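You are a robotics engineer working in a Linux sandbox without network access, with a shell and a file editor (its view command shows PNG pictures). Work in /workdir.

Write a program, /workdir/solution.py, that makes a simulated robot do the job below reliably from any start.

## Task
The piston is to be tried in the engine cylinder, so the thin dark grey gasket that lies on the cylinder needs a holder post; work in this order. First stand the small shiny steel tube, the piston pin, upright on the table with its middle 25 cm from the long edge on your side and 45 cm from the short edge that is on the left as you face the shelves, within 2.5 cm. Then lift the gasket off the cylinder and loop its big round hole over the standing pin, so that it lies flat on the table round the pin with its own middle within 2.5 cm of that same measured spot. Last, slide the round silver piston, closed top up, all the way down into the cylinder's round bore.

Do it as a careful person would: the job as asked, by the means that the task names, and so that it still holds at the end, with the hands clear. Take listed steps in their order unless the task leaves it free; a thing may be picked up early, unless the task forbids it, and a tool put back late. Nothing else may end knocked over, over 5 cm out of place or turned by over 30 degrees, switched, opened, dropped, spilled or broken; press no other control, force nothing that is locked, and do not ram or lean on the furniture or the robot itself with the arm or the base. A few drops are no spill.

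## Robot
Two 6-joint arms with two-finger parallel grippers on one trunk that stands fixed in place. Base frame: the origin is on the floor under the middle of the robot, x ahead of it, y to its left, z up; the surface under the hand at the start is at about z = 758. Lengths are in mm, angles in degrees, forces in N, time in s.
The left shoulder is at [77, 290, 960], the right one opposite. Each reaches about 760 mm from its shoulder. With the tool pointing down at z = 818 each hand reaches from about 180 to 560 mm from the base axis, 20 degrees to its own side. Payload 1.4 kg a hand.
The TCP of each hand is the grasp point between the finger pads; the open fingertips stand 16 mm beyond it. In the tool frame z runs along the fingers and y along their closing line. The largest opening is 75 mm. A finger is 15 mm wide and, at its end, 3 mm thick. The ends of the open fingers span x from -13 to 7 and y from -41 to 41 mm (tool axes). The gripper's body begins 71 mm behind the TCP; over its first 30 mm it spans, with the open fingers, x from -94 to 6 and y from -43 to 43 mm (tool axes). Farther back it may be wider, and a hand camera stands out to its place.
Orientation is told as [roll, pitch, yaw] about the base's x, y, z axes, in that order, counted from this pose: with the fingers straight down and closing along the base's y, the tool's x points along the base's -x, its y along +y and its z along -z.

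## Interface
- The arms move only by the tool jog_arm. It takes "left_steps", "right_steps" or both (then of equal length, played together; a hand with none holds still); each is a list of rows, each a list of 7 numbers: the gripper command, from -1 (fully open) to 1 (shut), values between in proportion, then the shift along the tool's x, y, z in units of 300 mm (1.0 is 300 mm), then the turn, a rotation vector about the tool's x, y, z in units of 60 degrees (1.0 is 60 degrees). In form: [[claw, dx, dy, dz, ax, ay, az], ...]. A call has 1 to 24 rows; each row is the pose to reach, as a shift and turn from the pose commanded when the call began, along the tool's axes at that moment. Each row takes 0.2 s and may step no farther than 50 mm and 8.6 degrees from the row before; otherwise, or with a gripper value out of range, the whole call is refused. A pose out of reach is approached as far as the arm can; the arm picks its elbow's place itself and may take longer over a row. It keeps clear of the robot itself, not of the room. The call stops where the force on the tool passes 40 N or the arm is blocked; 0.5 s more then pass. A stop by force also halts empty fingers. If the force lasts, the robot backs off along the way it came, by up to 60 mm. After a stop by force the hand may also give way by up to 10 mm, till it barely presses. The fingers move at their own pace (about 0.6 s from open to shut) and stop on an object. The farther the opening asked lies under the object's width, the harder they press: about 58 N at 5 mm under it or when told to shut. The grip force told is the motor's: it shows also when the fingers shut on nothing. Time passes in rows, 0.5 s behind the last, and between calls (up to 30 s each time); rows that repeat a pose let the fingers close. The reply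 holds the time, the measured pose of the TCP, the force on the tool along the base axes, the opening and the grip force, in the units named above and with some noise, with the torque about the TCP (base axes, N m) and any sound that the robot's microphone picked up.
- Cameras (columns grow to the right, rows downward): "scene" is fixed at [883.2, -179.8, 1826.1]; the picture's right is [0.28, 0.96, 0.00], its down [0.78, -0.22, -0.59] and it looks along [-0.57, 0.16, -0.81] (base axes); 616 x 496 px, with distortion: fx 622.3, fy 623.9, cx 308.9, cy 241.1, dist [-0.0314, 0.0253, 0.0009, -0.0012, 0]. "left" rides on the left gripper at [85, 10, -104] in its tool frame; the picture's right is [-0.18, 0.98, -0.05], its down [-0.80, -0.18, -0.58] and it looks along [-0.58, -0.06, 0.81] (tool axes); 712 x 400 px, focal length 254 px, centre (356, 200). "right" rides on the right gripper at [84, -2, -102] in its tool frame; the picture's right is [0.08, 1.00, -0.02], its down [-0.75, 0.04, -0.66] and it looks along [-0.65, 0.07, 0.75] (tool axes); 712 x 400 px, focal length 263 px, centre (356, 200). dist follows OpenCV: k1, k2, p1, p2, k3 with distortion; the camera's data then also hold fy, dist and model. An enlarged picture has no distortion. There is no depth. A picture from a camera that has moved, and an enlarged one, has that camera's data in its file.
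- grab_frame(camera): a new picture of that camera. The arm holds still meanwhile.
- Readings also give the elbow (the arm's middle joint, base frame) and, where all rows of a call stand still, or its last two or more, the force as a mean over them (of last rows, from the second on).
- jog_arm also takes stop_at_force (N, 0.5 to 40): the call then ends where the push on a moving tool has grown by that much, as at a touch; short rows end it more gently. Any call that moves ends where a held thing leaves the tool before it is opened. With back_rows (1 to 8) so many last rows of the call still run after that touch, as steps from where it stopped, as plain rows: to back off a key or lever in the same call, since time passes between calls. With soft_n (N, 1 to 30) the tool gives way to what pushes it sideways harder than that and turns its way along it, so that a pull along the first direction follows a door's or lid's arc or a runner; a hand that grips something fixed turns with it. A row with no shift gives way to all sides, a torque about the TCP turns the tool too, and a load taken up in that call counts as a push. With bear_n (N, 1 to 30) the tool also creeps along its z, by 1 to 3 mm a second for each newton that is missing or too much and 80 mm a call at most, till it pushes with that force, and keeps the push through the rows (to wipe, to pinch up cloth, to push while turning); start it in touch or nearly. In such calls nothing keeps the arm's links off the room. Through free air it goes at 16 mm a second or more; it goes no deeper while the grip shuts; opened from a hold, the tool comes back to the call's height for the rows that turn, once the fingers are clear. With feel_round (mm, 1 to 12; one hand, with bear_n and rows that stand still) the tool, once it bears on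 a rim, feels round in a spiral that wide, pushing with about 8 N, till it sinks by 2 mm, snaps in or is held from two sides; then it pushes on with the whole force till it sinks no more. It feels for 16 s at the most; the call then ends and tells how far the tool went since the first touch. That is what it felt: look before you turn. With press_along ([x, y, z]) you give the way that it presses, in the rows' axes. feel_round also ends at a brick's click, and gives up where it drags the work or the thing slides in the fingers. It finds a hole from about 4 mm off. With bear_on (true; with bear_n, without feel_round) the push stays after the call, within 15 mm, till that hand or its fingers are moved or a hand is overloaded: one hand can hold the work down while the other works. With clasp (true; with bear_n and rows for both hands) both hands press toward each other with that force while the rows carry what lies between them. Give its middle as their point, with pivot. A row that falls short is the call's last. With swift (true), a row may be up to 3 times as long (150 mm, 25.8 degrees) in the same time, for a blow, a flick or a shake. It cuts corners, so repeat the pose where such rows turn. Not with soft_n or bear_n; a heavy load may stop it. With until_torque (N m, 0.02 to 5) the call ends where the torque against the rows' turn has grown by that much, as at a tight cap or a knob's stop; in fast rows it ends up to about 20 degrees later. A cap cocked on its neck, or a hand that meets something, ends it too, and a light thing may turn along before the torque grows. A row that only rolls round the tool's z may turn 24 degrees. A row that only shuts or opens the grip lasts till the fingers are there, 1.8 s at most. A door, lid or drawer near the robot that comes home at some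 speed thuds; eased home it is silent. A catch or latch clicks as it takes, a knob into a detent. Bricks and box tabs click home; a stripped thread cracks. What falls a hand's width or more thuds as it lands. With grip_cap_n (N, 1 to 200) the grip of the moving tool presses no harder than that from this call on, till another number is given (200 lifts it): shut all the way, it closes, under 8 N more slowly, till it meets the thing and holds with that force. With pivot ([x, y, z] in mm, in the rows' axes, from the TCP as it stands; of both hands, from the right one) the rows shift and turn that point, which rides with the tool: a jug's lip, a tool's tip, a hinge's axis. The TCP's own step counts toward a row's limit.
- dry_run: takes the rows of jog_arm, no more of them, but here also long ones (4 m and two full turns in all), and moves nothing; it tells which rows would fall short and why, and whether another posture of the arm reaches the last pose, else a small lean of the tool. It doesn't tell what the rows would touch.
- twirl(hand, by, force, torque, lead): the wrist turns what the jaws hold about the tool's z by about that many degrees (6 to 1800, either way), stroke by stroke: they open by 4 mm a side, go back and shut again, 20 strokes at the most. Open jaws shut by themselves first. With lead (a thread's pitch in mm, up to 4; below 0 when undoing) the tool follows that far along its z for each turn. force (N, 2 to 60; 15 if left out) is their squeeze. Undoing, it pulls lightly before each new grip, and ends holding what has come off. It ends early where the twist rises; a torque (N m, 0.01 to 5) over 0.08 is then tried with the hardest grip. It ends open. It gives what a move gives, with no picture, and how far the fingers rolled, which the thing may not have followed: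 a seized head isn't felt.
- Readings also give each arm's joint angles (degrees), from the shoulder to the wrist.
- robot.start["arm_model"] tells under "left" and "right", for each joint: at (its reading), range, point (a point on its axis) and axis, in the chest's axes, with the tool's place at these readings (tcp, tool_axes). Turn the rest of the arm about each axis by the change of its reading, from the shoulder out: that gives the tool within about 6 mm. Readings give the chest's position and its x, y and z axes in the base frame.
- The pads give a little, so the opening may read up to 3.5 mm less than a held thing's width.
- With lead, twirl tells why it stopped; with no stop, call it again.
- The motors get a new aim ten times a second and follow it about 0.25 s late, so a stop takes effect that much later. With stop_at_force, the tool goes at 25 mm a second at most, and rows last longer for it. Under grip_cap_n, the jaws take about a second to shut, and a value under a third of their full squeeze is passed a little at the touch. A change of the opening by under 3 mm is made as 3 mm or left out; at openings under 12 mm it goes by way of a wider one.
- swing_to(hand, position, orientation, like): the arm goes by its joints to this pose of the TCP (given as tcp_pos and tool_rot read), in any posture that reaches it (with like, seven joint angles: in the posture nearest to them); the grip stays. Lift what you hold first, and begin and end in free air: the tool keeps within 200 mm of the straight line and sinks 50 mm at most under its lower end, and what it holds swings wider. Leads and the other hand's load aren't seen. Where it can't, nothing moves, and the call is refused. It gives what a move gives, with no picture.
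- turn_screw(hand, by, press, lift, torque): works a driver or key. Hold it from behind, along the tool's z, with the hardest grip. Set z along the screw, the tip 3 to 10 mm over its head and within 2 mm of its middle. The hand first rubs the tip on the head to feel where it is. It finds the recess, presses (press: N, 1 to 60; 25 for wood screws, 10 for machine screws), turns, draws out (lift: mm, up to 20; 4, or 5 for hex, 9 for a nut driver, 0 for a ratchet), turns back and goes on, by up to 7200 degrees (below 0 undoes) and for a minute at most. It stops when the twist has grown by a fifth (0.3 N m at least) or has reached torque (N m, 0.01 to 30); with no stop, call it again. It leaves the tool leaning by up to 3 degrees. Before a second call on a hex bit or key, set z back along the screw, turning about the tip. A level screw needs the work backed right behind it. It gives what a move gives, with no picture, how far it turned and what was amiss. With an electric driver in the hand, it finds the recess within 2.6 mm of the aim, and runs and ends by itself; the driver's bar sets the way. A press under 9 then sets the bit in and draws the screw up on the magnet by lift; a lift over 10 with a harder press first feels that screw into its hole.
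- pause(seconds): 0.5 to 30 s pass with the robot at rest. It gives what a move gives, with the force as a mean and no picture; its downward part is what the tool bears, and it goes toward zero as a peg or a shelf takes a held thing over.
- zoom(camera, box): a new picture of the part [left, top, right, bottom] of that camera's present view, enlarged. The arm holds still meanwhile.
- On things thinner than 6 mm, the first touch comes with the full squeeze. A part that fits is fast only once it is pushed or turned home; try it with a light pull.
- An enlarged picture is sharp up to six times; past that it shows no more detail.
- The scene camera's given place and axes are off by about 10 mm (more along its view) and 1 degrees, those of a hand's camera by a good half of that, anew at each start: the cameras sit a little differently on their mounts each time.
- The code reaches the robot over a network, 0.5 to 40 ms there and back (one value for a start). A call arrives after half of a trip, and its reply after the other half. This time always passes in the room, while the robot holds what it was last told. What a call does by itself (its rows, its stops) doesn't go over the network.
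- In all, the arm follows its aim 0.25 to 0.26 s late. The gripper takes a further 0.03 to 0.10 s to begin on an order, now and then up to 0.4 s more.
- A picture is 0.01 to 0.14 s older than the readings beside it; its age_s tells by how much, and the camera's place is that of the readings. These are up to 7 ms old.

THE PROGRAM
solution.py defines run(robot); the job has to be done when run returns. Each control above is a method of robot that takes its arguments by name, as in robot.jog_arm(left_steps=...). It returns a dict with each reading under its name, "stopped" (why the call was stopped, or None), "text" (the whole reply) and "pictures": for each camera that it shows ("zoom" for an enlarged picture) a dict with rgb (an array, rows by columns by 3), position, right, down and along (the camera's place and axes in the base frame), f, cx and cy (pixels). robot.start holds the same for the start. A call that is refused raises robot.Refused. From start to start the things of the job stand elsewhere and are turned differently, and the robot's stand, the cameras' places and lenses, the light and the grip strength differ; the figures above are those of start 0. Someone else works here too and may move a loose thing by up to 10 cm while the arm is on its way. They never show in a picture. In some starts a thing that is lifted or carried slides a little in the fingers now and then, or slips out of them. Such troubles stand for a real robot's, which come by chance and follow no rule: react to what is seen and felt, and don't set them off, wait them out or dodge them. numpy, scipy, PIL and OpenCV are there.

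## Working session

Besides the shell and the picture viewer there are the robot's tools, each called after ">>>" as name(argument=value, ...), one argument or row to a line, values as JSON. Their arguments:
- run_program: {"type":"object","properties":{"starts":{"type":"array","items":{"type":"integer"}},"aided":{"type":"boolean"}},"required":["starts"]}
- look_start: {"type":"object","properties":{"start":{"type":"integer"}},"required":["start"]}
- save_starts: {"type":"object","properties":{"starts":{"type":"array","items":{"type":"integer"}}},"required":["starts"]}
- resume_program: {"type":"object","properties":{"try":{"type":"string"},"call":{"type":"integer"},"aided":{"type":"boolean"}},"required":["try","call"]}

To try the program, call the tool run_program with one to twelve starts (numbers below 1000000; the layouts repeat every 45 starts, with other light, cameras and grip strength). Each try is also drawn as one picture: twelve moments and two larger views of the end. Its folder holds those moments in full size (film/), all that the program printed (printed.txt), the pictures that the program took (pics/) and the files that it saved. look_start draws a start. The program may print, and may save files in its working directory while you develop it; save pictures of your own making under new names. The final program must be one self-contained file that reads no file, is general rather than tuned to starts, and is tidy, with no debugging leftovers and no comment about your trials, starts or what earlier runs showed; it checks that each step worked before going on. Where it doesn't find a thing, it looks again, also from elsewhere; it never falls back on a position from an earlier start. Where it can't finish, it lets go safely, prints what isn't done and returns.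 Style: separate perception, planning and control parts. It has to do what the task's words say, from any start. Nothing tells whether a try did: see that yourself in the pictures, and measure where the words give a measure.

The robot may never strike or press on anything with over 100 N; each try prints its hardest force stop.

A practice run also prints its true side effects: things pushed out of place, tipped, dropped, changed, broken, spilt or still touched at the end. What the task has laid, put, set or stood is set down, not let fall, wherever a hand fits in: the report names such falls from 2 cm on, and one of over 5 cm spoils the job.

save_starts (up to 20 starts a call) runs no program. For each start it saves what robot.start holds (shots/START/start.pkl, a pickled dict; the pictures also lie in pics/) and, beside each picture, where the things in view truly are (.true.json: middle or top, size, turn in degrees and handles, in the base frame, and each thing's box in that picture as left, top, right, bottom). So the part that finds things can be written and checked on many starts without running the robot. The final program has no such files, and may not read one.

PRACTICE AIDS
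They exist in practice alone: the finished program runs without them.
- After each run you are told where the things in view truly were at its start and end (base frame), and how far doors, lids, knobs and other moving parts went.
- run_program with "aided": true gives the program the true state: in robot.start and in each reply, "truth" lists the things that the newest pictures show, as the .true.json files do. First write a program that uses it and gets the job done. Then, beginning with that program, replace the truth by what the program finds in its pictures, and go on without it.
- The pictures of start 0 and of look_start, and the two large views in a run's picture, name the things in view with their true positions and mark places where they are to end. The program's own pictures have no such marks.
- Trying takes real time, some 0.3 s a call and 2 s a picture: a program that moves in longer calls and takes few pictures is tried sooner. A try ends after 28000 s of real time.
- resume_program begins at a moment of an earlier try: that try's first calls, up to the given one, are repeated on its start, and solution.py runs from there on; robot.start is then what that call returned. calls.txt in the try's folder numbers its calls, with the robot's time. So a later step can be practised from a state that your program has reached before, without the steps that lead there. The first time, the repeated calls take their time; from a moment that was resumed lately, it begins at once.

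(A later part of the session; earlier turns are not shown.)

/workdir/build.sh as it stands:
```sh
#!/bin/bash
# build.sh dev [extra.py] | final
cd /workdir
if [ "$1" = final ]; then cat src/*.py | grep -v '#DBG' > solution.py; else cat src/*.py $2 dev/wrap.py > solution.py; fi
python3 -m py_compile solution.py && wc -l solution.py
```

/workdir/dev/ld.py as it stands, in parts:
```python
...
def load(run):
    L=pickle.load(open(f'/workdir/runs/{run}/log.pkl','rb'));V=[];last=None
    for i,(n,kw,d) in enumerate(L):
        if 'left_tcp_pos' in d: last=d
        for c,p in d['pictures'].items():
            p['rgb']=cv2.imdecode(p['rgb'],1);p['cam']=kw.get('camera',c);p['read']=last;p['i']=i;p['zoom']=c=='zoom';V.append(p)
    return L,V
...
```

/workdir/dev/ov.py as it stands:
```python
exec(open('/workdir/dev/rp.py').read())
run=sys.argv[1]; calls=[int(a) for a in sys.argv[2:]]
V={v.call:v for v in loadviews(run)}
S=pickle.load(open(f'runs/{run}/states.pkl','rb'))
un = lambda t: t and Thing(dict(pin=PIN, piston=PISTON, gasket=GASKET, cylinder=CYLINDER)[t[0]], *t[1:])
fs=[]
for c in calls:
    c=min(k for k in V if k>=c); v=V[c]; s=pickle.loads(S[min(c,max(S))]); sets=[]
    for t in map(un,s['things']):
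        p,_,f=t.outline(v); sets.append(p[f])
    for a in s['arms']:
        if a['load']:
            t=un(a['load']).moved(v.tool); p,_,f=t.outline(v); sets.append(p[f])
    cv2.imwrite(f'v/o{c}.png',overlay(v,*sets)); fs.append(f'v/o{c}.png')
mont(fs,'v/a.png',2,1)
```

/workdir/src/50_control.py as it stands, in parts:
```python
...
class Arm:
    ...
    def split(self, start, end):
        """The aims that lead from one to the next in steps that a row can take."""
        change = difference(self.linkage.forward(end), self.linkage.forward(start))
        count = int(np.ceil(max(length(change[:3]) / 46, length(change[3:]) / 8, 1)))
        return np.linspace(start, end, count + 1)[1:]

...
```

>>> run_program(
  starts=[90,60,61,62,63,64,66,70,71,73,91,92],
  aided=true,
)

```text
start 90: the program ran to its end; ended at 408 s after 191 calls; force stops 0; side effects: none; picture: runs/047_start90/film.png
truly, at the start (base frame, mm): wrist pin middle [491.0, 84.0, 782.0], turned 175.0 degrees; folding table top top [580.0, -342.0, 758.0], turned -92.0 degrees; steel head gasket middle [354.0, -162.0, 825.0], turned -92.0 degrees; piston middle [257.0, -20.0, 776.0], turned -75.0 degrees; cylinder bore top [355.0, -147.0, 758.0], turned -104.0 degrees; engine cylinder middle [354.0, -150.0, 791.0], turned -92.0 degrees; head nut middle [587.0, 10.0, 762.0], turned 36.0 degrees; head nut middle [623.0, 18.0, 762.0], turned -30.0 degrees; head nut middle [630.0, -42.0, 762.0], turned -28.0 degrees; head nut middle [677.0, 16.0, 762.0], turned -128.0 degrees; spark plug middle [663.0, 301.0, 833.0], turned -102.0 degrees; cylinder head middle [659.0, 285.0, 791.0], turned -102.0 degrees; short socket middle [522.0, -466.0, 771.0], turned -119.0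 degrees; can lid middle [615.0, -467.0, 940.0], turned -17.0 degrees
truly, at the end (base frame, mm): wrist pin middle [390.0, 126.0, 782.0], turned 175.0 degrees; folding table top top [580.0, -342.0, 758.0], turned -92.0 degrees; steel head gasket middle [391.0, 132.0, 758.0], turned 67.0 degrees; piston middle [351.0, -146.0, 776.0], turned -126.0 degrees; cylinder bore top [351.0, -146.0, 758.0], turned -103.0 degrees; short socket middle [522.0, -466.0, 771.0], turned -119.0 degrees; steel rule middle [519.0, -522.0, 759.0], turned 180.0 degrees; can lid middle [615.0, -467.0, 940.0], turned -17.0 degrees; engine cylinder middle [351.0, -149.0, 791.0], turned -91.0 degrees; small torque wrench setting grip middle [456.0, -724.0, 774.0], turned to 0.0 degrees (shut 0.0, open 270.0); small ratchet middle [561.0, -565.0, 767.0], turned -163.0 degrees; parts cleaner can middle [615.0, -467.0, 847.0], turned -17.0 degrees; taper punch middle [558.0, -645.0, 764.0], turned 114.0 degrees
truly, parts that move: small torque wrench setting grip turns from 0 (shut) to 270 (open) degrees: 0 at the start, 0 to 0 on the way, 0 at the end
The job is done.

start 60: the program ran to its end; ended at 496 s after 238 calls; force stops 0; side effects: none; picture: runs/047_start60/film.png
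truly, at the start (base frame, mm): wrist pin middle [466.0, -24.0, 784.0], turned -144.0 degrees; folding table top top [603.0, -370.0, 759.0], turned -95.0 degrees; steel head gasket middle [429.0, -184.0, 830.0], turned -95.0 degrees; piston middle [226.0, -102.0, 779.0], turned 104.0 degrees; engine cylinder middle [430.0, -173.0, 794.0], turned -95.0 degrees
truly, at the end (base frame, mm): wrist pin middle [436.0, 102.0, 784.0], turned -134.0 degrees; folding table top top [603.0, -370.0, 759.0], turned -95.0 degrees; steel head gasket middle [442.0, 104.0, 760.0], turned -3.0 degrees; piston middle [429.0, -168.0, 779.0], turned 32.0 degrees; cylinder bore top [429.0, -168.0, 760.0], turned -105.0 degrees; short socket middle [511.0, -484.0, 773.0], turned -133.0 degrees; steel rule middle [512.0, -559.0, 760.0], turned -162.0 degrees; can lid middle [632.0, -497.0, 942.0], turned -20.0 degrees; engine cylinder middle [429.0, -171.0, 794.0], turned -93.0 degrees; small torque wrench setting grip middle [462.0, -746.0, 776.0], turned to 0.0 degrees (shut 0.0, open 270.0); small ratchet middle [574.0, -592.0, 769.0], turned -166.0 degrees; parts cleaner can middle [632.0, -497.0, 849.0], turned -20.0 degrees
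truly, parts that move: small torque wrench setting grip turns from 0 (shut) to 270 (open) degrees: 0 at the start, 0 to 0 on the way, 0 at the end
The job is done.

start 61: the program ran to its end; ended at 497 s after 231 calls; force stops 0; side effects: none; picture: runs/047_start61/film.png
truly, at the start (base frame, mm): 
truly, at the end (base frame, mm): 
truly, parts that move: small torque wrench setting grip turns from 0 (shut) to 270 (open) degrees: 0 at the start, 0 to 0 on the way, 0 at the end
Setback: the piston is not where it was.
The job is done.

start 62: the program ran to its end; ended at 426 s after 198 calls; force stops 0; side effects: none; picture: runs/047_start62/film.png
truly, at the start (base frame, mm): wrist pin middle [612.0, 130.0, 788.0], turned -179.0 degrees; folding table top top [666.0, -313.0, 766.0], turned -90.0 degrees; steel head gasket middle [583.0, -143.0, 839.0], turned -90.0 degrees; piston middle [371.0, -154.0, 787.0], turned 113.0 degrees; cylinder bore top [583.0, -127.0, 766.0], turned -102.0 degrees; engine cylinder middle [583.0, -131.0, 802.0], turned -90.0 degrees; cylinder stud middle [614.0, 479.0, 770.0], turned -87.0 degrees; cylinder stud middle [615.0, 519.0, 770.0], turned -91.0 degrees; cylinder stud middle [620.0, 498.0, 770.0], turned -89.0 degrees; cylinder stud middle [621.0, 538.0, 770.0], turned -93.0 degrees
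truly, at the end (base frame, mm): 
The job is done.

start 63: the program ran to its end; ended at 422 s after 199 calls; force stops 0; side effects: none; picture: runs/047_start63/film.png
truly, at the start (base frame, mm): wrist pin middle [549.0, 2.0, 774.0], turned 68.0 degrees; folding table top top [637.0, -246.0, 751.0], turned -86.0 degrees; steel head gasket middle [409.0, -90.0, 823.0], turned -86.0 degrees; piston middle [287.0, -17.0, 771.0], turned -113.0 degrees; engine cylinder middle [408.0, -79.0, 786.0], turned -86.0 degrees; head nut middle [611.0, 63.0, 755.0], turned -45.0 degrees; head nut middle [633.0, 116.0, 755.0], turned -32.0 degrees; spark plug middle [646.0, 377.0, 832.0], turned -44.0 degrees; cylinder head middle [657.0, 365.0, 787.0], turned -44.0 degrees; head nut middle [698.0, 91.0, 759.0], turned -63.0 degrees; cylinder stud middle [530.0, 541.0, 755.0], turned -83.0 degrees; nut dish middle [761.0, 185.0, 772.0], turned -74.0 degrees
truly, at the end (base frame, mm): 
truly, parts that move: small torque wrench setting grip turns from 0 (shut) to 270 (open) degrees: 0 at the start, 0 to 0 on the way, 0 at the end
The job is done.

start 64: the program ran to its end; ended at 425 s after 194 calls; force stops 0; side effects: none; picture: runs/047_start64/film.png
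truly, at the start (base frame, mm): wrist pin middle [536.0, 105.0, 777.0], turned 0.0 degrees; folding table top top [679.0, -257.0, 755.0], turned -90.0 degrees; steel head gasket middle [544.0, -31.0, 822.0], turned -90.0 degrees; piston middle [252.0, 2.0, 774.0], turned 25.0 degrees; cylinder bore top [543.0, -15.0, 756.0], turned -102.0 degrees; engine cylinder middle [543.0, -18.0, 789.0], turned -90.0 degrees; short socket middle [593.0, -383.0, 769.0], turned -127.0 degrees; cylinder stud middle [619.0, 534.0, 759.0], turned -87.0 degrees
truly, at the end (base frame, mm): wrist pin middle [472.0, 201.0, 777.0], turned 9.0 degrees; folding table top top [679.0, -257.0, 755.0], turned -90.0 degrees; steel head gasket middle [472.0, 196.0, 756.0], turned -103.0 degrees; piston middle [542.0, -16.0, 774.0], turned 135.0 degrees; cylinder bore top [542.0, -16.0, 756.0], turned -99.0 degrees; small torque wrench setting grip middle [571.0, -644.0, 772.0], turned to 0.0 degrees (shut 0.0, open 270.0); short socket middle [593.0, -383.0, 769.0], turned -127.0 degrees
truly, parts that move: small torque wrench setting grip turns from 0 (shut) to 270 (open) degrees: 0 at the start, 0 to 0 on the way, 0 at the end
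The job is done.

start 66: the program ran to its end; ended at 717 s after 365 calls; force stops 0; side effects: none; picture: runs/047_start66/film.png
truly, at the start (base frame, mm): 
truly, at the end (base frame, mm): 
Setback: the fingers do not get round the piston.
Setback: the fingers do not get round the piston.
Setback: the fingers do not get round the piston.
Setback: the fingers do not get round the piston.
Setback: the fingers do not get round the piston.
Not done: slide the piston into the bore.

start 70: the program ran to its end; ended at 595 s after 278 calls; force stops 0; side effects: none; picture: runs/047_start70/film.png
truly, at the start (base frame, mm): wrist pin middle [455.0, 120.0, 781.0], turned -1.0 degrees; folding table top top [658.0, -219.0, 757.0], turned -86.0 degrees; steel head gasket middle [509.0, -17.0, 832.0], turned -86.0 degrees; piston middle [297.0, -134.0, 778.0], turned 21.0 degrees; engine cylinder middle [508.0, -6.0, 794.0], turned -86.0 degrees; short socket middle [593.0, -351.0, 771.0], turned -81.0 degrees
truly, at the end (base frame, mm): wrist pin middle [418.0, 222.0, 781.0], turned 11.0 degrees; folding table top top [658.0, -219.0, 757.0], turned -86.0 degrees; steel head gasket middle [421.0, 224.0, 758.0], turned 33.0 degrees; piston middle [507.0, -3.0, 778.0], turned 120.0 degrees; small torque wrench setting grip middle [575.0, -612.0, 774.0], turned to 0.0 degrees (shut 0.0, open 270.0)
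truly, parts that move: small torque wrench setting grip turns from 0 (shut) to 270 (open) degrees: 0 at the start, 0 to 0 on the way, 0 at the end
Setback: the right arm stopped (stopped in row 4 (right hand): the held thing left the tool; the commanded pose is now the measured one).
Setback: the piston is not where it was.
The job is done.

start 71: the program ran to its end; ended at 599 s after 290 calls; force stops 0; side effects: none; picture: runs/047_start71/film.png
truly, at the start (base frame, mm): wrist pin middle [626.0, 92.0, 788.0], turned -61.0 degrees; folding table top top [681.0, -197.0, 767.0], turned -85.0 degrees; steel head gasket middle [575.0, -36.0, 842.0], turned -85.0 degrees; piston middle [311.0, -20.0, 788.0], turned -41.0 degrees; cylinder bore top [574.0, -21.0, 767.0], turned -97.0 degrees; engine cylinder middle [574.0, -25.0, 804.0], turned -85.0 degrees
truly, at the end (base frame, mm): wrist pin middle [441.0, 240.0, 788.0], turned -30.0 degrees; folding table top top [681.0, -197.0, 767.0], turned -85.0 degrees; steel head gasket middle [440.0, 236.0, 767.0], turned -99.0 degrees; piston middle [305.0, -72.0, 788.0], turned -10.0 degrees; cylinder bore top [574.0, -21.0, 767.0], turned -97.0 degrees; cylinder stud middle [555.0, 586.0, 771.0], turned -82.0 degrees; cylinder stud middle [560.0, 606.0, 771.0], turned -84.0 degrees; cylinder stud middle [552.0, 626.0, 771.0], turned -86.0 degrees; cylinder stud middle [556.0, 646.0, 771.0], turned -88.0 degrees
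truly, parts that move: small torque wrench setting grip turns from 0 (shut) to 270 (open) degrees: 0 at the start, 0 to 0 on the way, 0 at the end
Setback: the piston is not where it was.
Setback: the left arm stopped (stopped in row 4 (left hand): the held thing left the tool; the commanded pose is now the measured one).
Setback: the fingers do not get round the piston.
Setback: the piston is not where it was.
Setback: a move was refused (row 1 steps farther than a row can; nothing moved).
Setback: a move was refused (row 1 steps farther than a row can; nothing moved).
Setback: a move was refused (row 1 steps farther than a row can; nothing moved).
Setback: a move was refused (row 1 steps farther than a row can; nothing moved).
Setback: a move was refused (row 1 steps farther than a row can; nothing moved).
Not done: stand the pin on the spot; loop the gasket over the pin; slide the piston into the bore.

start 73: the program ran to its end; ended at 416 s after 201 calls; force stops 0; side effects: none; picture: runs/047_start73/film.png
truly, at the start (base frame, mm): wrist pin middle [488.0, 178.0, 778.0], turned 137.0 degrees; folding table top top [624.0, -207.0, 755.0], turned -85.0 degrees; steel head gasket middle [357.0, -60.0, 823.0], turned -85.0 degrees; piston middle [240.0, -85.0, 774.0], turned -178.0 degrees; engine cylinder middle [356.0, -48.0, 789.0], turned -85.0 degrees; cylinder stud middle [499.0, 577.0, 759.0], turned -82.0 degrees; cylinder stud middle [503.0, 597.0, 759.0], turned -84.0 degrees; cylinder stud middle [500.0, 635.0, 759.0], turned -88.0 degrees; spark plug middle [592.0, 424.0, 835.0], turned -13.0 degrees; cylinder head middle [608.0, 419.0, 791.0], turned -13.0 degrees
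truly, at the end (base frame, mm): wrist pin middle [377.0, 231.0, 778.0], turned 140.0 degrees; folding table top top [624.0, -207.0, 755.0], turned -85.0 degrees; steel head gasket middle [374.0, 227.0, 756.0], turned -101.0 degrees; piston middle [355.0, -46.0, 774.0], turned -169.0 degrees; cylinder bore top [355.0, -46.0, 755.0], turned -95.0 degrees; cylinder stud middle [499.0, 577.0, 759.0], turned -82.0 degrees; spark plug middle [592.0, 424.0, 835.0], turned -13.0 degrees; small torque wrench setting grip middle [549.0, -602.0, 772.0], turned to 0.0 degrees (shut 0.0, open 270.0); cylinder head middle [608.0, 419.0, 791.0], turned -13.0 degrees; steel rule middle [587.0, -394.0, 756.0], turned -173.0 degrees
truly, parts that move: small torque wrench setting grip turns from 0 (shut) to 270 (open) degrees: 0 at the start, 0 to 0 on the way, 0 at the end
The job is done.

start 91: the program ran to its end; ended at 571 s after 274 calls; force stops 0; side effects: none; picture: runs/047_start91/film.png
truly, at the start (base frame, mm): wrist pin middle [534.0, 172.0, 790.0], turned 7.0 degrees; folding table top top [652.0, -284.0, 767.0], turned -89.0 degrees; steel head gasket middle [414.0, -117.0, 839.0], turned -89.0 degrees; piston middle [221.0, -44.0, 787.0], turned 81.0 degrees; cylinder bore top [414.0, -102.0, 767.0], turned -101.0 degrees; engine cylinder middle [414.0, -105.0, 802.0], turned -89.0 degrees; cylinder stud middle [587.0, 508.0, 771.0], turned -86.0 degrees; cylinder stud middle [587.0, 546.0, 771.0], turned -90.0 degrees; cylinder stud middle [593.0, 526.0, 771.0], turned -88.0 degrees; cylinder stud middle [593.0, 565.0, 771.0], turned -92.0 degrees; head nut middle [683.0, -40.0, 771.0], turned -57.0 degrees
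truly, at the end (base frame, mm): wrist pin middle [440.0, 173.0, 790.0], turned 4.0 degrees; folding table top top [652.0, -284.0, 767.0], turned -89.0 degrees; steel head gasket middle [437.0, 169.0, 767.0], turned -108.0 degrees; piston middle [413.0, -101.0, 787.0], turned 61.0 degrees; cylinder bore top [413.0, -101.0, 767.0], turned -102.0 degrees; steel rule middle [584.0, -489.0, 768.0], turned -163.0 degrees; small torque wrench setting grip middle [548.0, -672.0, 783.0], turned to 0.0 degrees (shut 0.0, open 270.0); short socket middle [598.0, -431.0, 781.0], turned -135.0 degrees
truly, parts that move: small torque wrench setting grip turns from 0 (shut) to 270 (open) degrees: 0 at the start, 0 to 0 on the way, 0 at the end
Setback: the piston is not where it was.
The job is done.

start 92: the program ran to its end; ended at 418 s after 196 calls; force stops 0; side effects: none; picture: runs/047_start92/film.png
truly, at the start (base frame, mm): wrist pin middle [601.0, 271.0, 789.0], turned -133.0 degrees; folding table top top [640.0, -211.0, 767.0], turned -87.0 degrees; steel head gasket middle [495.0, -17.0, 835.0], turned -87.0 degrees; piston middle [270.0, 47.0, 786.0], turned 162.0 degrees; cylinder bore top [494.0, -2.0, 768.0], turned -99.0 degrees; engine cylinder middle [495.0, -5.0, 801.0], turned -87.0 degrees; cylinder stud middle [543.0, 576.0, 771.0], turned -84.0 degrees; cylinder stud middle [541.0, 615.0, 771.0], turned -88.0 degrees; cylinder stud middle [548.0, 597.0, 771.0], turned -86.0 degrees; cylinder stud middle [546.0, 636.0, 771.0], turned -90.0 degrees
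truly, at the end (base frame, mm): 
The job is done.
```

```bash
cd /workdir; python3 dev/res.py 047; cat dev/ev.sh dev/lg.sh; grep -n "SETBACK\|PLAN\|UNDONE" runs/047_start66/dbg.txt | cut -c1-150 | head -30; grep -n "SETBACK\|PLAN\|UNDONE" runs/047_start71/dbg.txt | cut -c1-150
```

```text
047_start60 238 pin [-1. -3.] 0 gasket [-3.  3.] 0 piston [  0.   3. -15.] cyl [-1.  2.] 2.0 dips 1 plans nggss setb 0
047_start61 231 pin [-5.  2.] 0 gasket [-8.  3.] 0 piston [  0.   4. -16.] cyl [-1. -1.] 2.0 dips 1 plans nggss setb 1
047_start62 198 pin [-4.  1.] 0 gasket [-3.  5.] 0 piston [-212.  -23.  -15.] cyl [0. 0.] 0.0 dips 1 plans nggs setb 0
047_start63 199 pin [-7. -0.] 0 gasket [-4. -0.] 0 piston [  0.   4. -15.] cyl [0. 1.] -2.0 dips 1 plans nggs setb 0
047_start64 194 pin [-3. -2.] 0 gasket [ 2. -2.] 0 piston [  0.   3. -15.] cyl [-1. -1.] 3.0 dips 1 plans nggs setb 0
047_start66 365 pin [-3.  2.] 0 gasket [ 1. -0.] 0 piston [-143.   65.  -14.] cyl [0. 0.] 0.0 dips 0 plans nggsssss setb 5
047_start70 278 pin [-2. -4.] 0 gasket [-3. -1.] 0 piston [  0.   4. -16.] cyl [-1. -1.] 1.0 dips 1 plans nggsss setb 2
047_start71 284 pin [-1.  4.] 0 gasket [3. 3.] 0 piston [-269.  -47.  -16.] cyl [0. 0.] 0.0 dips 0 plans nggssss setb 9
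047_start73 201 pin [-3. -3.] 0 gasket [ 1. -6.] 0 piston [ -1.   3. -15.] cyl [ 0. -1.] 2.0 dips 1 plans nggs setb 0
047_start90 191 pin [-6. -1.] 0 gasket [-12.  -0.] 0 piston [  0.   3. -15.] cyl [-3.  1.] 1.0 dips 1 plans nggs setb 0
047_start91 274 pin [-6.  1.] 0 gasket [-2. -2.] 0 piston [  0.   4. -15.] cyl [-1.  0.] -1.0 dips 1 plans nggsss setb 1
047_start92 196 pin [-28. 191.] 0 gasket [254.  70.] 0 piston [-225.   52.  -15.] cyl [0. 0.] 0.0 dips 1 plans nggs setb 0
#!/bin/bash
# ev.sh RUN first last [pattern]: events only, rounded
/workdir/dev/lg.sh $1 $2 $3 | grep -v '^[0-9]* [lr] ' | grep -E "${4:-.}" | sed -E "s/([0-9])\.0([],])/\1\2/g; s/([0-9]{3})\.[0-9]*/\1/g; s/; the commanded.*//; s/[',(){}]//g; s/TRUTH/T/"
#!/bin/bash
# lg.sh RUN first [last] : arm lines shortened
grep -v cand /workdir/runs/$1/dbg.txt | awk -v a=$2 -v b=${3:-9999} '$1>=a && $1<=b' | grep -v '^ ' | grep -v ' miss ' | sed -E 's/ lead \[[^]]*\]//; s/ +/ /g; s/\[ /[/g; s/ \]/]/g; s/([0-9]{3}\.[0-9])[0-9]/\1/g' | cut -c1-170
76:51 UNDONE ['stand the pin on the spot']
77:51 PLAN pin left room 1.0 lean -0.0 swing 0.0 0.0
108:83 UNDONE ['loop the gasket over the pin']
110:83 PLAN gasket right room 1.0 lean -0.0 swing 0.0 -4.99
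130:96 PLAN gasket left room 1.0 lean -0.0 swing 56.19 18.27
170:138 UNDONE ['slide the piston into the bore']
174:144 PLAN piston right room 1.0 lean -0.0 swing 0.0 0.0
185:152 SETBACK the fingers do not get round the piston
202:177 UNDONE ['slide the piston into the bore']
206:183 PLAN piston right room 1.0 lean -0.0 swing 0.0 0.0
232:202 SETBACK the fingers do not get round the piston
249:227 UNDONE ['slide the piston into the bore']
253:233 PLAN piston right room 1.0 lean -0.0 swing 0.0 0.0
280:253 SETBACK the fingers do not get round the piston
297:278 UNDONE ['slide the piston into the bore']
301:284 PLAN piston right room 1.0 lean -0.0 swing 0.0 0.0
333:309 SETBACK the fingers do not get round the piston
350:334 UNDONE ['slide the piston into the bore']
354:340 PLAN piston right room 1.0 lean -0.0 swing 0.0 0.0
376:360 SETBACK the fingers do not get round the piston
76:52 UNDONE ['stand the pin on the spot']
77:52 PLAN pin left room 1.0 lean 35.0 swing -20.0 0.0
105:82 UNDONE ['loop the gasket over the pin']
107:82 PLAN gasket right room 1.0 lean 35.0 swing 0.0 -3.94
127:94 PLAN gasket left room 1.0 lean 30.0 swing 35.5 -1.65
169:137 UNDONE ['slide the piston into the bore']
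173:143 PLAN piston left room 1.0 lean 38.0 swing 0.0 0.0
181:149 SETBACK the piston is not where it was
210:178 UNDONE ['slide the piston into the bore']
214:184 PLAN piston left room 1.0 lean 38.0 swing 0.0 0.0
232:198 SETBACK the left arm stopped (stopped in row 4 (left hand): the held thing left the tool; the commanded pose is now the measured one)
266:227 UNDONE ['slide the piston into the bore']
270:233 PLAN piston left room 1.0 lean 38.0 swing 20.0 0.0
292:249 SETBACK the fingers do not get round the piston
309:272 UNDONE ['slide the piston into the bore']
313:278 PLAN piston left room 1.0 lean 38.0 swing 20.0 0.0
320:284 SETBACK the piston is not where it was
321:284 SETBACK a move was refused (row 1 steps farther than a row can; nothing moved)
322:284 SETBACK a move was refused (row 1 steps farther than a row can; nothing moved)
323:284 SETBACK a move was refused (row 1 steps farther than a row can; nothing moved)
324:284 SETBACK a move was refused (row 1 steps farther than a row can; nothing moved)
325:284 SETBACK a move was refused (row 1 steps farther than a row can; nothing moved)
```

```bash
cd /workdir; sed -n 167,186p runs/047_start66/dbg.txt | cut -c1-210;  sed -n 200,233p runs/047_start66/dbg.txt | cut -c1-210; python3 dev/ov.py 047_start66 147 186
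```

```text
138 MEASURE piston [227.53 -23.71 796.06] [-0.14  0.42 -1.8 ] 60.48 1.01 0.98 0.95 tilted 0.91 0.97
138    tongue 2 0.02 0.54 1.0
138    tongue 2 0.02 0.39 1.0
138 UNDONE ['slide the piston into the bore']
139    r 293.5 [379.02 -83.63 914.34] lead [ 0.08  0.68 -0.37  0.06  0.05 -0.21] F [-4.3 -2.8 -1.1] w 0.0 42.1 
142    r 299.0 [ 390.66 -102.2   910.6 ] lead [-0.14 -0.44 -0.26  0.28 -0.07  0.17] F [ 4.1  2.1 -0.5] w 0.0 42.6 
144 MEASURE cylinder [370.73 -84.59 824.52] [-0.14 -0.43 -2.93] -85.37 1.01 0.71 0.95 tilted 1.86 0.73
144 PLAN piston right room 1.0 lean -0.0 swing 0.0 0.0
145    r 302.1 [ 390.69 -102.12  910.51] lead [-0.13 -0.43 -0.3   0.31 -0.07  0.19] F [3.  0.4 0.5] w 75.0 0.1 
146    r 305.9 [227.26 -24.19 817.12] lead [ 0.11  0.67  0.16 -0.12 -0.01 -0.17] F [-0.3 -0.9  1.3] w 75.0 0.1 
147 GLANCE piston [227.71 -22.37 795.23] [ 0.17  1.34 -0.84] 150.4 0.95
148    r 307.9 [227.67 -23.42 801.72] lead [ 0.28  0.69  0.19 -0.29  0.09  0.18] F [0.1 0.1 1.1] w 75.0 0.0 
148      miss [ 0.03  1.05 -0.5 ] [-0.04 -0.16 -0.02]
149    r 308.8 [227.92 -22.89 801.61] lead [ 0.05  0.04 -0.06 -0.23 -0.32 -0.05] F [ 0.8  0.4 -0.1] w 75.0 0.2 
149      miss [-0.22  0.52 -0.38] [-0.19 -0.07  0.02]
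150    r 309.9 [228.01 -22.58 792.71] lead [ 0.28  3.06  1.38 -3.54  0.17  0.29] F [0.3 0.2 2.5] w 75.0 0.1 
151    r 311.3 [227.54 -22.31 792.7 ] lead [ 0.51  3.63  1.25 -3.82  0.7   0.52] F [0.2 0.1 2. ] w 75.0 0.0 
152    r 312.6 [227.54 -22.31 792.7 ] lead [ 0.62  4.2   1.13 -4.1   0.98  0.64] F [ 0.3 -0.5  1.9] w 75.0 0.1 
152 SETBACK the fingers do not get round the piston
153    r 314.1 [226.08 -25.75 810.71] lead [ 0.37  2.42  0.92 -3.73  0.42  0.17] F [-1.   1.1 -1.9] w 75.0 0.1 
175    r 365.3 [244.78 -16.78 901.69] lead [ 0.82  0.82  3.49 -4.72  1.23  1.38] F [3.  3.7 0.9] w 75.0 0.1 
177 MEASURE piston [226.11 -29.34 795.82] [-1.59 -6.96 -2.05] 150.07 1.01 0.99 0.92 tilted 0.6 0.98
177 UNDONE ['slide the piston into the bore']
178    r 369.9 [379.51 -85.51 931.2 ] lead [ 0.81  0.92  4.07 -4.55  1.22  0.52] F [-1.8 -0.6 -0.4] w 75.0 0.0 
181    r 375.3 [ 391.27 -103.46  927.59] lead [ 0.74 -0.85  4.88 -4.82  1.24  1.19] F [3.9 1.7 0.9] w 75.0 0.1 
183 MEASURE cylinder [369.27 -90.87 824.35] [-1.46 -6.27 -3.1 ] -85.66 1.01 0.73 0.95 tilted 2.34 0.73
183 PLAN piston right room 1.0 lean -0.0 swing 0.0 0.0
184    r 378.0 [ 391.35 -103.51  927.61] lead [ 0.74 -0.85  4.88 -4.82  1.24  1.19] F [ 4.1  1.7 -0.5] w 75.0 0.1 
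185    r 381.8 [225.01 -30.85 838.85] lead [ 0.83  3.17  1.99 -4.36  1.33  0.2 ] F [ 1.3  1.4 -0.1] w 75.0 0.3 
186 GLANCE piston [226.27 -28.44 795.12] [ 0.16  0.89 -0.7 ] 150.49 0.97
187    r 384.7 [225.77 -30.59 824.45] lead [ 0.87  3.81  1.43 -4.18  1.39  0.56] F [-0.5 -0.4  0.9] w 75.0 0.0 
188    r 386.8 [225.14 -29.   801.75] lead [ 0.69  4.09  1.17 -4.18  1.2   0.59] F [ 1.4 -0.1  1.7] w 75.0 0.2 
188      miss [ 1.14  0.56 -0.63] [0.09 0.17 0.21]
189    r 387.8 [234.67 -19.27 816.9 ] lead [ 0.5   2.39  0.88 -4.05  1.21  0.31] F [-1.3 -1.2 -2.2] w 75.0 0.0 
189      miss [ -8.39  -9.17 -15.79] [-2.89  2.12  0.34]
190    r 388.7 [225.87 -31.   836.41] lead [ 0.53  2.08  1.4  -4.16  0.59  0.22] F [-1.   0.1 -2.4] w 75.0 0.0 
190      miss [  0.4    2.56 -35.29] [-1.08 -0.52  0.69]
191    r 389.6 [233.77 -18.16 853.12] lead [ 0.65  2.07  1.68 -4.41  0.74  0.35] F [ 0.1  0.2 -2.4] w 75.0 0.0 
191      miss [ -7.5  -10.28 -52.  ] [-5.02  0.54  0.83]
192    r 390.5 [226.84 -29.9  872.39] lead [ 0.61  1.59  2.03 -4.07  0.56  0.4 ] F [ 1.5  1.4 -0.8] w 75.0 0.1 
192      miss [ -0.57   1.46 -71.27] [-3.17 -1.69  1.13]
193    r 391.5 [234.38 -17.79 889.19] lead [ 0.59  1.36  2.47 -4.57  0.63  0.29] F [-0.4 -0.4 -2.4] w 75.0 0.0 
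193      miss [ -8.11 -10.65 -88.07] [-6.71 -0.74  1.22]
194    r 392.4 [226.9  -29.92 907.93] lead [ 0.49  0.95  2.7  -4.28  0.32  0.28] F [-0.2  0.9 -2.1] w 75.0 0.1 
195    r 397.8 [225.95 -30.51 797.21] lead [ 0.89  4.04  1.02 -4.1   1.38  0.9 ] F [0.7 0.  1.5] w 75.0 0.2 
196    r 398.5 [225.95 -30.51 797.21] lead [ 0.89  4.04  1.02 -4.1   1.38  0.9 ] F [ 1.  -0.5  0.7] w 75.0 0.0 
197    r 399.8 [226.29 -27.87 794.61] lead [ 0.9   4.18  0.24 -3.93  1.5   1.  ] F [-0.9 -3.8  0.9] w 75.0 0.1 
198    r 401.1 [225.92 -27.98 790.78] lead [ 0.72  3.95  0.62 -3.96  1.32  0.81] F [-1.6 -3.   1.2] w 75.0 0.1 
199    r 401.9 [225.92 -27.98 790.78] lead [ 0.43  4.2   1.5  -4.72  0.84  0.37] F [-0.7 -2.   0.7] w 75.0 0.1 
200    r 403.2 [227.25 -26.22 789.01] lead [ 0.27  4.27  1.81 -4.7   0.61  0.15] F [ 0.7 -0.1  2.1] w 75.0 0.1 
201    r 404.1 [227.25 -26.22 789.01] lead [ 0.17  4.56  2.24 -5.03  0.49  0.04] F [ 0.6 -0.1  1.7] w 75.0 0.1 
202    r 405.1 [227.25 -26.22 789.01] lead [ 0.08  4.86  2.68 -5.36  0.37 -0.07] F [-0.1  0.1  1.9] w 75.0 0.1 
202 SETBACK the fingers do not get round the piston
203    r 406.6 [228.59 -23.04 816.25] lead [ 0.05  3.02  2.6  -5.02  0.07 -0.05] F [ 0.9  0.8 -2.8] w 75.0 0.1 
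```

View /workdir/v/a.png

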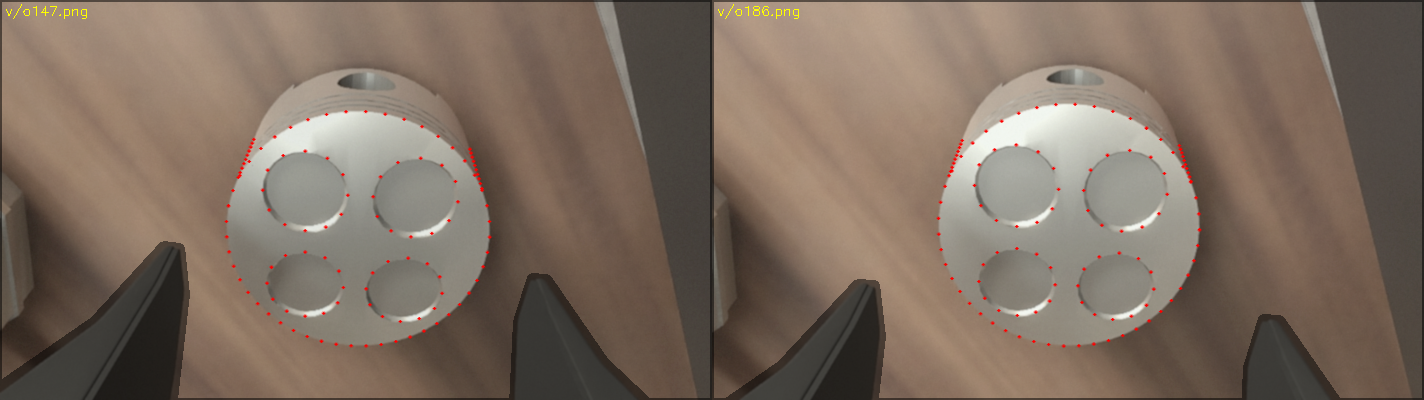

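```bash
cd /workdir; python3 - <<'E'
import pickle,glob,re,collections
L=pickle.load(open('runs/047_start66/log.pkl','rb'))
for i in (149,150,151,153):
    print(i,L[i][0],L[i][2]['text'][:900]); print(list(L[i][2].keys())); print()
C=collections.Counter()
for f in sorted(glob.glob('runs/039*/log.pkl')+glob.glob('runs/04[07]*/log.pkl')):
    L=pickle.load(open(f,'rb'))
    for i,(n,k,d) in enumerate(L):
        t=d.get('text','')
        if n=='jog_arm':
            h=re.sub(r'[-\d.]+','#',t.split('\n')[0])[:200]
            C[h]+=1
            if 'short' in t or 'reach' in t: print(f[5:16],i,t.split('\n')[0][:230]) if 'start66' not in f else None
for k,v in C.most_common(): print(v,k)
E
```

```text
Traceback (most recent call last):
  File "<stdin>", line 4, in <module>
KeyError: 'text'
```

```bash
cd /workdir; sed -n 214,234p runs/047_start71/dbg.txt | cut -c1-190;  sed -n 270,294p runs/047_start71/dbg.txt | cut -c1-190; sed -n 313,321p runs/047_start71/dbg.txt | cut -c1-190
```

```text
184 PLAN piston left room 1.0 lean 38.0 swing 0.0 0.0
185    l 397.3 [ 231.4   481.27 1003.46] lead [-0.27  0.31 -0.65  0.45 -0.46  0.03] F [-2.4 -3.2 -2.2] w 74.9 0.0 
186    r 402.7 [ 268.32 -428.87  994.47] lead [-0.17  0.39 -0.43  0.17 -0.29  0.03] F [-1.7  2.6 -3. ] w 0.0 42.5 
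187    r 404.4 [ 232.01 -480.97 1003.66] lead [-0.1   0.35 -0.58  0.46 -0.06 -0.19] F [-2.   2.3 -2.7] w 0.0 43.1 
188    l 409.9 [292.52   9.85 849.35] lead [ 0.29  0.21 -0.44 -0.29 -0.25 -0.36] F [-2.6  4.3 -0.5] w 74.9 0.1 
189    l 411.8 [302.35 -76.32 826.2 ] lead [ 0.1   0.24  0.06 -0.34 -0.19 -0.43] F [-2.4  2.6  0.6] w 74.9 0.1 
190 GLANCE piston [300.88 -75.27 801.11] [ 0.11 -0.01 -0.01] 50.21 0.83
191    l 413.8 [299.58 -74.4  809.34] lead [ 0.03  0.53  0.03 -0.03 -0.33 -0.29] F [-0.4  0.5  1.3] w 74.9 0.0 
191      miss [ 1.3  -0.87  1.25] [-0.09 -0.11 -0.  ]
192    l 414.7 [300.86 -75.67 810.27] lead [ 0.1   0.04 -0.01  0.02  0.15 -0.05] F [-1.4  1.1 -0.6] w 74.9 0.0 
192      miss [0.03 0.41 0.32] [ 0.24  0.21 -0.09]
193    l 416.6 [300.38 -74.42 781.95] lead [-0.    0.58  0.25 -0.36  0.04 -0.08] F [-0.4 -0.8  2.5] w 74.9 0.0 
194    l 417.9 [300.41 -74.37 781.93] lead [-0.06  0.58  0.25 -0.37 -0.03 -0.05] F [-0.2 -0.4  2.9] w 70.6 56.3 
195    l 419.8 [301.86 -76.44 777.34] lead [ 0.12 -1.51 -0.7  -0.72  0.02  0.03] F [ 0.1 -1.1 -3.8] w 70.6 56.5 
196 TRUTH {'piston': ([302.0, -75.0, 805.0], -40.0, 0)}
196 HOLD piston [-0.19 -0.26 -0.04] -9.58 0.82 tilted [-0.3  -0.1   0.11] [0.04 0.2 ] 0.79
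197    l 422.8 [307.6  -84.23 845.64] lead [-25.13  32.14 -54.59  22.57  -0.44  -1.16] F [0.9 0.2 0.4] w 0.0 42.3 stopped in row 4 (left hand): the held thing left the tool; the commanded po
198    l 423.5 [307.6  -84.23 845.64] lead [0. 0. 0. 0. 0. 0.] F [ 0.2 -0.7  0.1] w 0.0 43.4 
198 SETBACK the left arm stopped (stopped in row 4 (left hand): the held thing left the tool; the commanded pose is now the measured one)
199    l 425.0 [306.87 -82.34 868.47] lead [0. 0. 0. 0. 0. 0.] F [0.5 0.1 0. ] w 0.0 43.2 
200    l 426.4 [306.87 -82.34 868.47] lead [0. 0. 0. 0. 0. 0.] F [ 0.2 -0.1 -0.2] w 12.1 0.1 
233 PLAN piston left room 1.0 lean 38.0 swing 20.0 0.0
234    l 503.8 [ 231.82  480.14 1004.5 ] lead [-0.3   0.03 -0.01 -0.19 -0.14 -0.1 ] F [-1.8 -2.9 -2.5] w 74.9 0.2 
235    r 509.2 [ 269.6  -427.58  993.32] lead [-0.84  0.71 -0.92  0.67 -0.61 -0.57] F [-3.8  2.4 -4.7] w 0.0 43.2 
236    r 510.9 [ 231.09 -480.41 1001.2 ] lead [-0.12  0.96 -1.64  1.21 -0.23 -0.15] F [-0.9  3.  -2.7] w 0.0 42.6 
237    l 516.3 [292.87  10.4  851.93] lead [ 0.15  0.86 -0.67 -0.32  0.22 -0.5 ] F [-3.2  6.3 -1.2] w 74.9 0.0 
238    l 518.2 [302.76 -72.3  825.7 ] lead [ 0.28  0.83 -0.61 -0.41  0.09 -0.37] F [-1.7  3.   1.2] w 74.9 0.0 
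239 GLANCE piston [302.72 -74.48 801.08] [-0.51 -0.55  0.23] -100.4 0.87
240    l 520.2 [303.02 -73.11 810.35] lead [ 0.22  0.55  0.23 -0.34 -0.16 -0.65] F [0.  1.1 2.9] w 74.9 0.2 
240      miss [-0.3  -1.37  0.21] [ 0.09 -0.28 -0.47]
241    l 521.1 [302.95 -73.21 810.19] lead [ 0.04  0.06 -0.08 -0.4  -0.39 -0.01] F [-0.5  1.3  0.4] w 74.9 0.2 
241      miss [-0.23 -1.28  0.37] [ 0.16 -0.28 -0.46]
242    l 522.0 [302.89 -73.15 810.23] lead [-0.03  0.01  0.01 -0.62 -0.6  -0.03] F [0.1 1.2 0.4] w 74.9 0.1 
242      miss [-0.17 -1.33  0.33] [ 0.16 -0.3  -0.48]
243    l 523.0 [301.7  -75.52 810.78] lead [ 0.16  0.03 -0.   -0.51  0.01  0.06] F [0.4 1.2 0. ] w 74.9 0.0 
243      miss [ 1.02  1.03 -0.22] [ 0.72 -0.64 -0.08]
244    l 523.9 [303.02 -74.78 811.05] lead [ 0.08 -0.02  0.04  0.05  0.03  0.08] F [ 0.4 -0.7 -0.4] w 74.9 0.0 
244      miss [-0.3   0.29 -0.48] [ 0.56 -0.33 -0.27]
245    l 524.6 [303.94 -74.87 809.93] lead [ 0.38  4.64  1.92 -5.4   0.71 -0.53] F [0.7 0.1 1.3] w 74.9 0.1 
246    l 525.9 [303.25 -74.43 809.05] lead [ 0.66  5.08  1.53 -5.2   1.01 -0.96] F [-0.6 -0.3  2.8] w 74.9 0.1 
247    l 527.3 [302.2  -72.47 803.19] lead [ 0.69  4.84  1.06 -5.15  0.99 -0.71] F [-0.8  1.6  1.7] w 74.9 0.0 
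248    l 528.2 [302.2  -72.47 803.19] lead [ 0.72  5.41  1.56 -6.42  0.96 -0.02] F [-0.5  2.   0.9] w 74.9 0.1 
249    l 529.1 [302.2  -72.47 803.19] lead [ 0.75  5.99  1.85 -7.62  0.94  0.27] F [-1.2  1.8  1.7] w 74.9 0.0 
249 SETBACK the fingers do not get round the piston
250    l 530.6 [303.15 -69.32 832.97] lead [ 0.51  3.98  2.68 -7.17  0.42  0.07] F [-0.6 -0.7 -2.2] w 74.9 0.1 
251    l 531.7 [303.35 -69.23 832.87] lead [ 0.54  3.97  2.67 -7.14  0.44  0.1 ] F [-1.1  0.2 -2.6] w 74.9 0.1 
278 PLAN piston left room 1.0 lean 38.0 swing 20.0 0.0
279    l 588.1 [ 234.28  483.89 1038.79] lead [-0.34 -2.63 10.45 -7.76 -0.4   0.05] F [-1.8 -0.9 -2.5] w 74.9 0.2 
280    r 593.5 [ 268.49 -428.45  992.62] lead [-0.41  1.15 -1.4   1.04 -0.4  -0.43] F [-2.   2.4 -2.5] w 0.0 43.4 
281    r 595.3 [ 231.97 -479.2  1001.67] lead [-0.78  0.96 -1.53  1.06 -0.51 -0.72] F [-1.8  3.4 -2.4] w 0.0 42.9 
282    l 596.1 [ 237.4   485.83 1057.58] lead [103.85   2.08  48.14 -71.3   15.23  32.98] F [-1.8 -2.8 -4.3] w 74.9 0.1 
283    l 598.2 [314.14 447.47 998.81] lead [ 95.92  22.12  21.23 -65.32  17.85  22.24] F [ 0.  -0.2  0.9] w 74.9 0.1 
284 GLANCE piston [302.78 -73.59 801.15] [0. 0. 0.] -100.3 0.0
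284 SETBACK the piston is not where it was
284 SETBACK a move was refused (row 1 steps farther than a row can; nothing moved)
```

```bash
cd /workdir; cat dev/wrap.py; cat > /tmp/c3.txt <<'E'
import json
    def show(tag, r): print(tag, {k: v for k, v in r.items() if k not in ('pictures', 'truth') and not k.startswith(('left', 'right', 'chest'))})
    rows = [[-1, 0, 0, d / 300, 0, 0, 0] for d in (5, 10, 15, 20, 25, 30)]
    show('DRY', robot.dry_run(right_steps=rows))
    show('DRY', robot.dry_run(right_steps=rows[:1]))
    show('DRY', robot.dry_run(right_steps=[[-1, 0, 0, -0.3, 0, 0, 0], [-1, 0.5, 0, -0.3, 0, 0, 0], [-1, -0.5, 0, -0.3, 0, 0, 0], [-1, -3, 0, -0.3, 0, 0, 0]]))
    show('JOG', robot.jog_arm(right_steps=rows))
    show('JOG', robot.jog_arm(right_steps=[[-1, 0, 0, 0, 0, 0, 0]] * 2))
    show('JOG', robot.jog_arm(right_steps=[[-1, 0, 0, -0.1, 0, 0, 0]] * 2))
E
python3 dev/resume.py 047_start66 149 "$(cat /tmp/c3.txt)"
```

```text
# ---- development wrapper ----
import pickle as _pickle, time as _time, traceback as _tb
np.set_printoptions(precision=2, suppress=True, linewidth=220)
_N = [0]
def dbg(*a):
    with open('dbg.txt', 'a') as f: print(_N[0], *[round(float(x), 2) if isinstance(x, (float, np.floating)) else x for x in a], file=f)
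class _Rec:
    def __init__(s, r):
        s._r = r; s.start = r.start; s.Refused = r.Refused; s.log = []; s._rec('start', {}, r.start)
    def _rec(s, name, kw, r):
        d = {k: v for k, v in r.items() if k not in ('pictures', 'text')}
        d['pictures'] = {c: {k: v for k, v in p.items() if k != 'rgb'} for c, p in r.get('pictures', {}).items()}
        if 'truth' in r and d['pictures']:
            T = {t['name'][-6:]: (t['centre'], t['yaw'], t['tilt']) for t in r['truth'] if t['name'] in ('wrist pin', 'piston', 'steel head gasket', 'engine cylinder')}
            new = {k: v for k, v in T.items() if s.__dict__.setdefault('T', {}).get(k) != v}
            if new: dbg('TRUTH', new); s.T.update(new)
        for k in d:
            if 'sound' in k or 'hear' in k: dbg('SOUND', k, d[k])
        s.log.append((name, kw, d))
    def __getattr__(s, name):
        def f(**kw):
            if _B: _S[_N[0]] = _pickle.dumps(_state(_B[0]))
            r = getattr(s._r, name)(**kw); _N[0] += 1; s._rec(name, kw, r); return r
        return f
_B = []; _S = {}; _binit = Bench.__init__
def _bi(s, r): _binit(s, r); _B.append(s)
Bench.__init__ = _bi
def _pack(t): return t and (t.shape.name, t.frame, t.scale, t.support, t.stretch)
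def _state(b): return dict(corner=b.corner, handled=[x.name for x in b.handled], sizes=[k.name for k in b.measured], things=[_pack(t) for t in b.things.values()], arms=[dict(errors=a.true.errors, tic=a.true.tool_in_camera, load=_pack(a.load), d={k: getattr(a, k) for k in 'joints aim play strain opening asked_opening'.split()}) for a in b.arms])
_V = []; _view = Cameras.view
def _v(s, c, p):
    v = _view(s, c, p); _V.append((_N[0], v.station, v.free, c.true)); return v
Cameras.view = _v
def _dump():
    _pickle.dump([dict(call=n, camera=st.camera, pose=st.pose, free=cv2.imencode('.png', fr)[1], tool=st.pose @ ta.tool_in_camera if ta else None,
                       posture=(st.posture.joints, st.posture.play, st.posture.opening) if st.posture else None) for n, st, fr, ta in _V], open('views.pkl', 'wb'))
_run = run
def run(robot):
    rec = _Rec(robot); t0 = _time.time()
    try: _run(rec)
    except Exception: dbg(_tb.format_exc()); raise
    finally: _dump(); _pickle.dump(_S, open('states.pkl', 'wb')); _pickle.dump(rec.log, open('log.pkl', 'wb')); dbg('real', _time.time() - t0, 'cpu', _time.process_time())
2490 solution.py
```

>>> resume_program(
  try="047_start66",
  call=149,
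  aided=true,
)

```text
start 66: the program ran to its end; ended at 312 s after 6 calls; force stops 0; side effects: the hand isn't clear of piston; picture: runs/048_start66/film.png
truly, at the start (base frame, mm): 
truly, at the end (base frame, mm): wrist pin middle [393.0, 188.0, 780.0], turned 177.0 degrees; folding table top top [635.0, -251.0, 757.0], turned -85.0 degrees; steel head gasket middle [391.0, 183.0, 758.0], turned -88.0 degrees; piston middle [230.0, -26.0, 776.0], turned -120.0 degrees; cylinder bore top [373.0, -87.0, 757.0], turned -97.0 degrees; engine cylinder middle [373.0, -91.0, 790.0], turned -85.0 degrees; cylinder stud middle [511.0, 532.0, 761.0], turned -82.0 degrees; cylinder stud middle [508.0, 572.0, 761.0], turned -86.0 degrees; cylinder stud middle [516.0, 552.0, 761.0], turned -84.0 degrees; cylinder stud middle [513.0, 591.0, 761.0], turned -88.0 degrees; head nut middle [590.0, 131.0, 761.0], turned -155.0 degrees; head nut middle [618.0, 86.0, 761.0], turned -33.0 degrees; cylinder head middle [601.0, 371.0, 792.0], turned -27.0 degrees; head nut middle [671.0, 20.0, 761.0], turned -67.0 degrees
lear posture reaches the last pose from here)'}
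JOG {'stopped': None, 'text': "time: 310.6\nleft_tcp_pos: [231.1, 477.0, 1015.5]\nleft_tool_rot: [2.4, -9.4, 45.0]\nleft_ft_force: [-2.0, -3.0, -1.8]\nleft_torque: [0.04, -0.02, -0.05]\nleft_width: 29.8\nleft_gripper_force: 0.1\nleft_joint angles: [-44.5, -4.1, 0.0, 99.6, 75.2, 92.4, 0.5]\nleft_elbow: [60.8, 301.0, 1222.9]\nright_tcp_pos: [221.2, -12.4, 789.8]\nright_tool_rot: [3.0, -2.7, 55.9]\nright_ft_force: [1.2, 1.0, 1.0]\nright_torque: [-0.02, 0.0, 0.04]\nright_width: 75.0\nright_gripper_force: 0.0\nright_joint angles: [58.9, 32.0, 0.0, 108.8, 36.3, 87.2, 3.0]\nright_elbow: [142.9, -163.1, 1184.0]\nright joints allow a turn about the tool's z of: [110.0, 0.0]\nchest position: [0.0, 0.1, 959.9]\nchest axes: [[1.0, 0.0, 0.0], [0.0, 1.0, 0.0], [0.0, 0.0, 1.0]]", 'time': 310.6}
JOG {'stopped': None, 'text': "time: 311.5\nleft_tcp_pos: [231.1, 477.0, 1015.6]\nleft_tool_rot: [2.4, -9.4, 45.0]\nleft_ft_force: [-2.1, -2.6, -2.4]\nleft_mean force: [-1.61, -2.61, -2.76]\nleft_torque: [0.05, 0.0, 0.0]\nleft_width: 29.8\nleft_gripper_force: 0.0\nleft_joint angles: [-44.5, -4.1, 0.0, 99.6, 75.2, 92.4, 0.5]\nleft_elbow: [60.8, 301.0, 1222.9]\nright_tcp_pos: [221.1, -12.4, 789.8]\nright_tool_rot: [3.0, -2.7, 55.9]\nright_ft_force: [1.4, 0.2, 2.7]\nright_mean force: [0.56, -0.21, 1.83]\nright_torque: [-0.07, 0.01, 0.02]\nright_width: 75.0\nright_gripper_force: 0.1\nright_joint angles: [58.9, 32.0, 0.0, 108.8, 36.3, 87.2, 3.0]\nright_elbow: [142.9, -163.1, 1184.0]\nright joints allow a turn about the tool's z of: [110.0, 0.0]\nchest position: [0.0, 0.1, 959.9]\nchest axes: [[1.0, 0.0, 0.0], [0.0, 1.0, 0.0], [0.0, 0.0, 1.0]]", 'time': 311.5}
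JOG {'stopped': None, 'text': "time: 312.4\nleft_tcp_pos: [231.1, 477.0, 1015.6]\nleft_tool_rot: [2.4, -9.4, 45.0]\nleft_ft_force: [-2.2, -1.5, -2.4]\nleft_torque: [0.05, -0.01, -0.01]\nleft_width: 29.8\nleft_gripper_force: 0.0\nleft_joint angles: [-44.5, -4.1, 0.0, 99.6, 75.2, 92.4, 0.5]\nleft_elbow: [60.8, 301.0, 1222.9]\nright_tcp_pos: [217.7, -20.8, 809.2]\nright_tool_rot: [2.9, -0.8, 55.8]\nright_ft_force: [0.7, -0.2, -2.5]\nright_torque: [0.0, -0.04, 0.0]\nright_width: 75.0\nright_gripper_force: 0.0\nright_joint angles: [58.7, 29.6, 0.0, 107.8, 41.7, 87.2, 2.9]\nright_elbow: [138.1, -171.9, 1189.8]\nright joints allow a turn about the tool's z of: [120.0, -10.0]\nchest position: [0.0, 0.1, 959.9]\nchest axes: [[1.0, 0.0, 0.0], [0.0, 1.0, 0.0], [0.0, 0.0, 1.0]]", 'time': 312.4}
```

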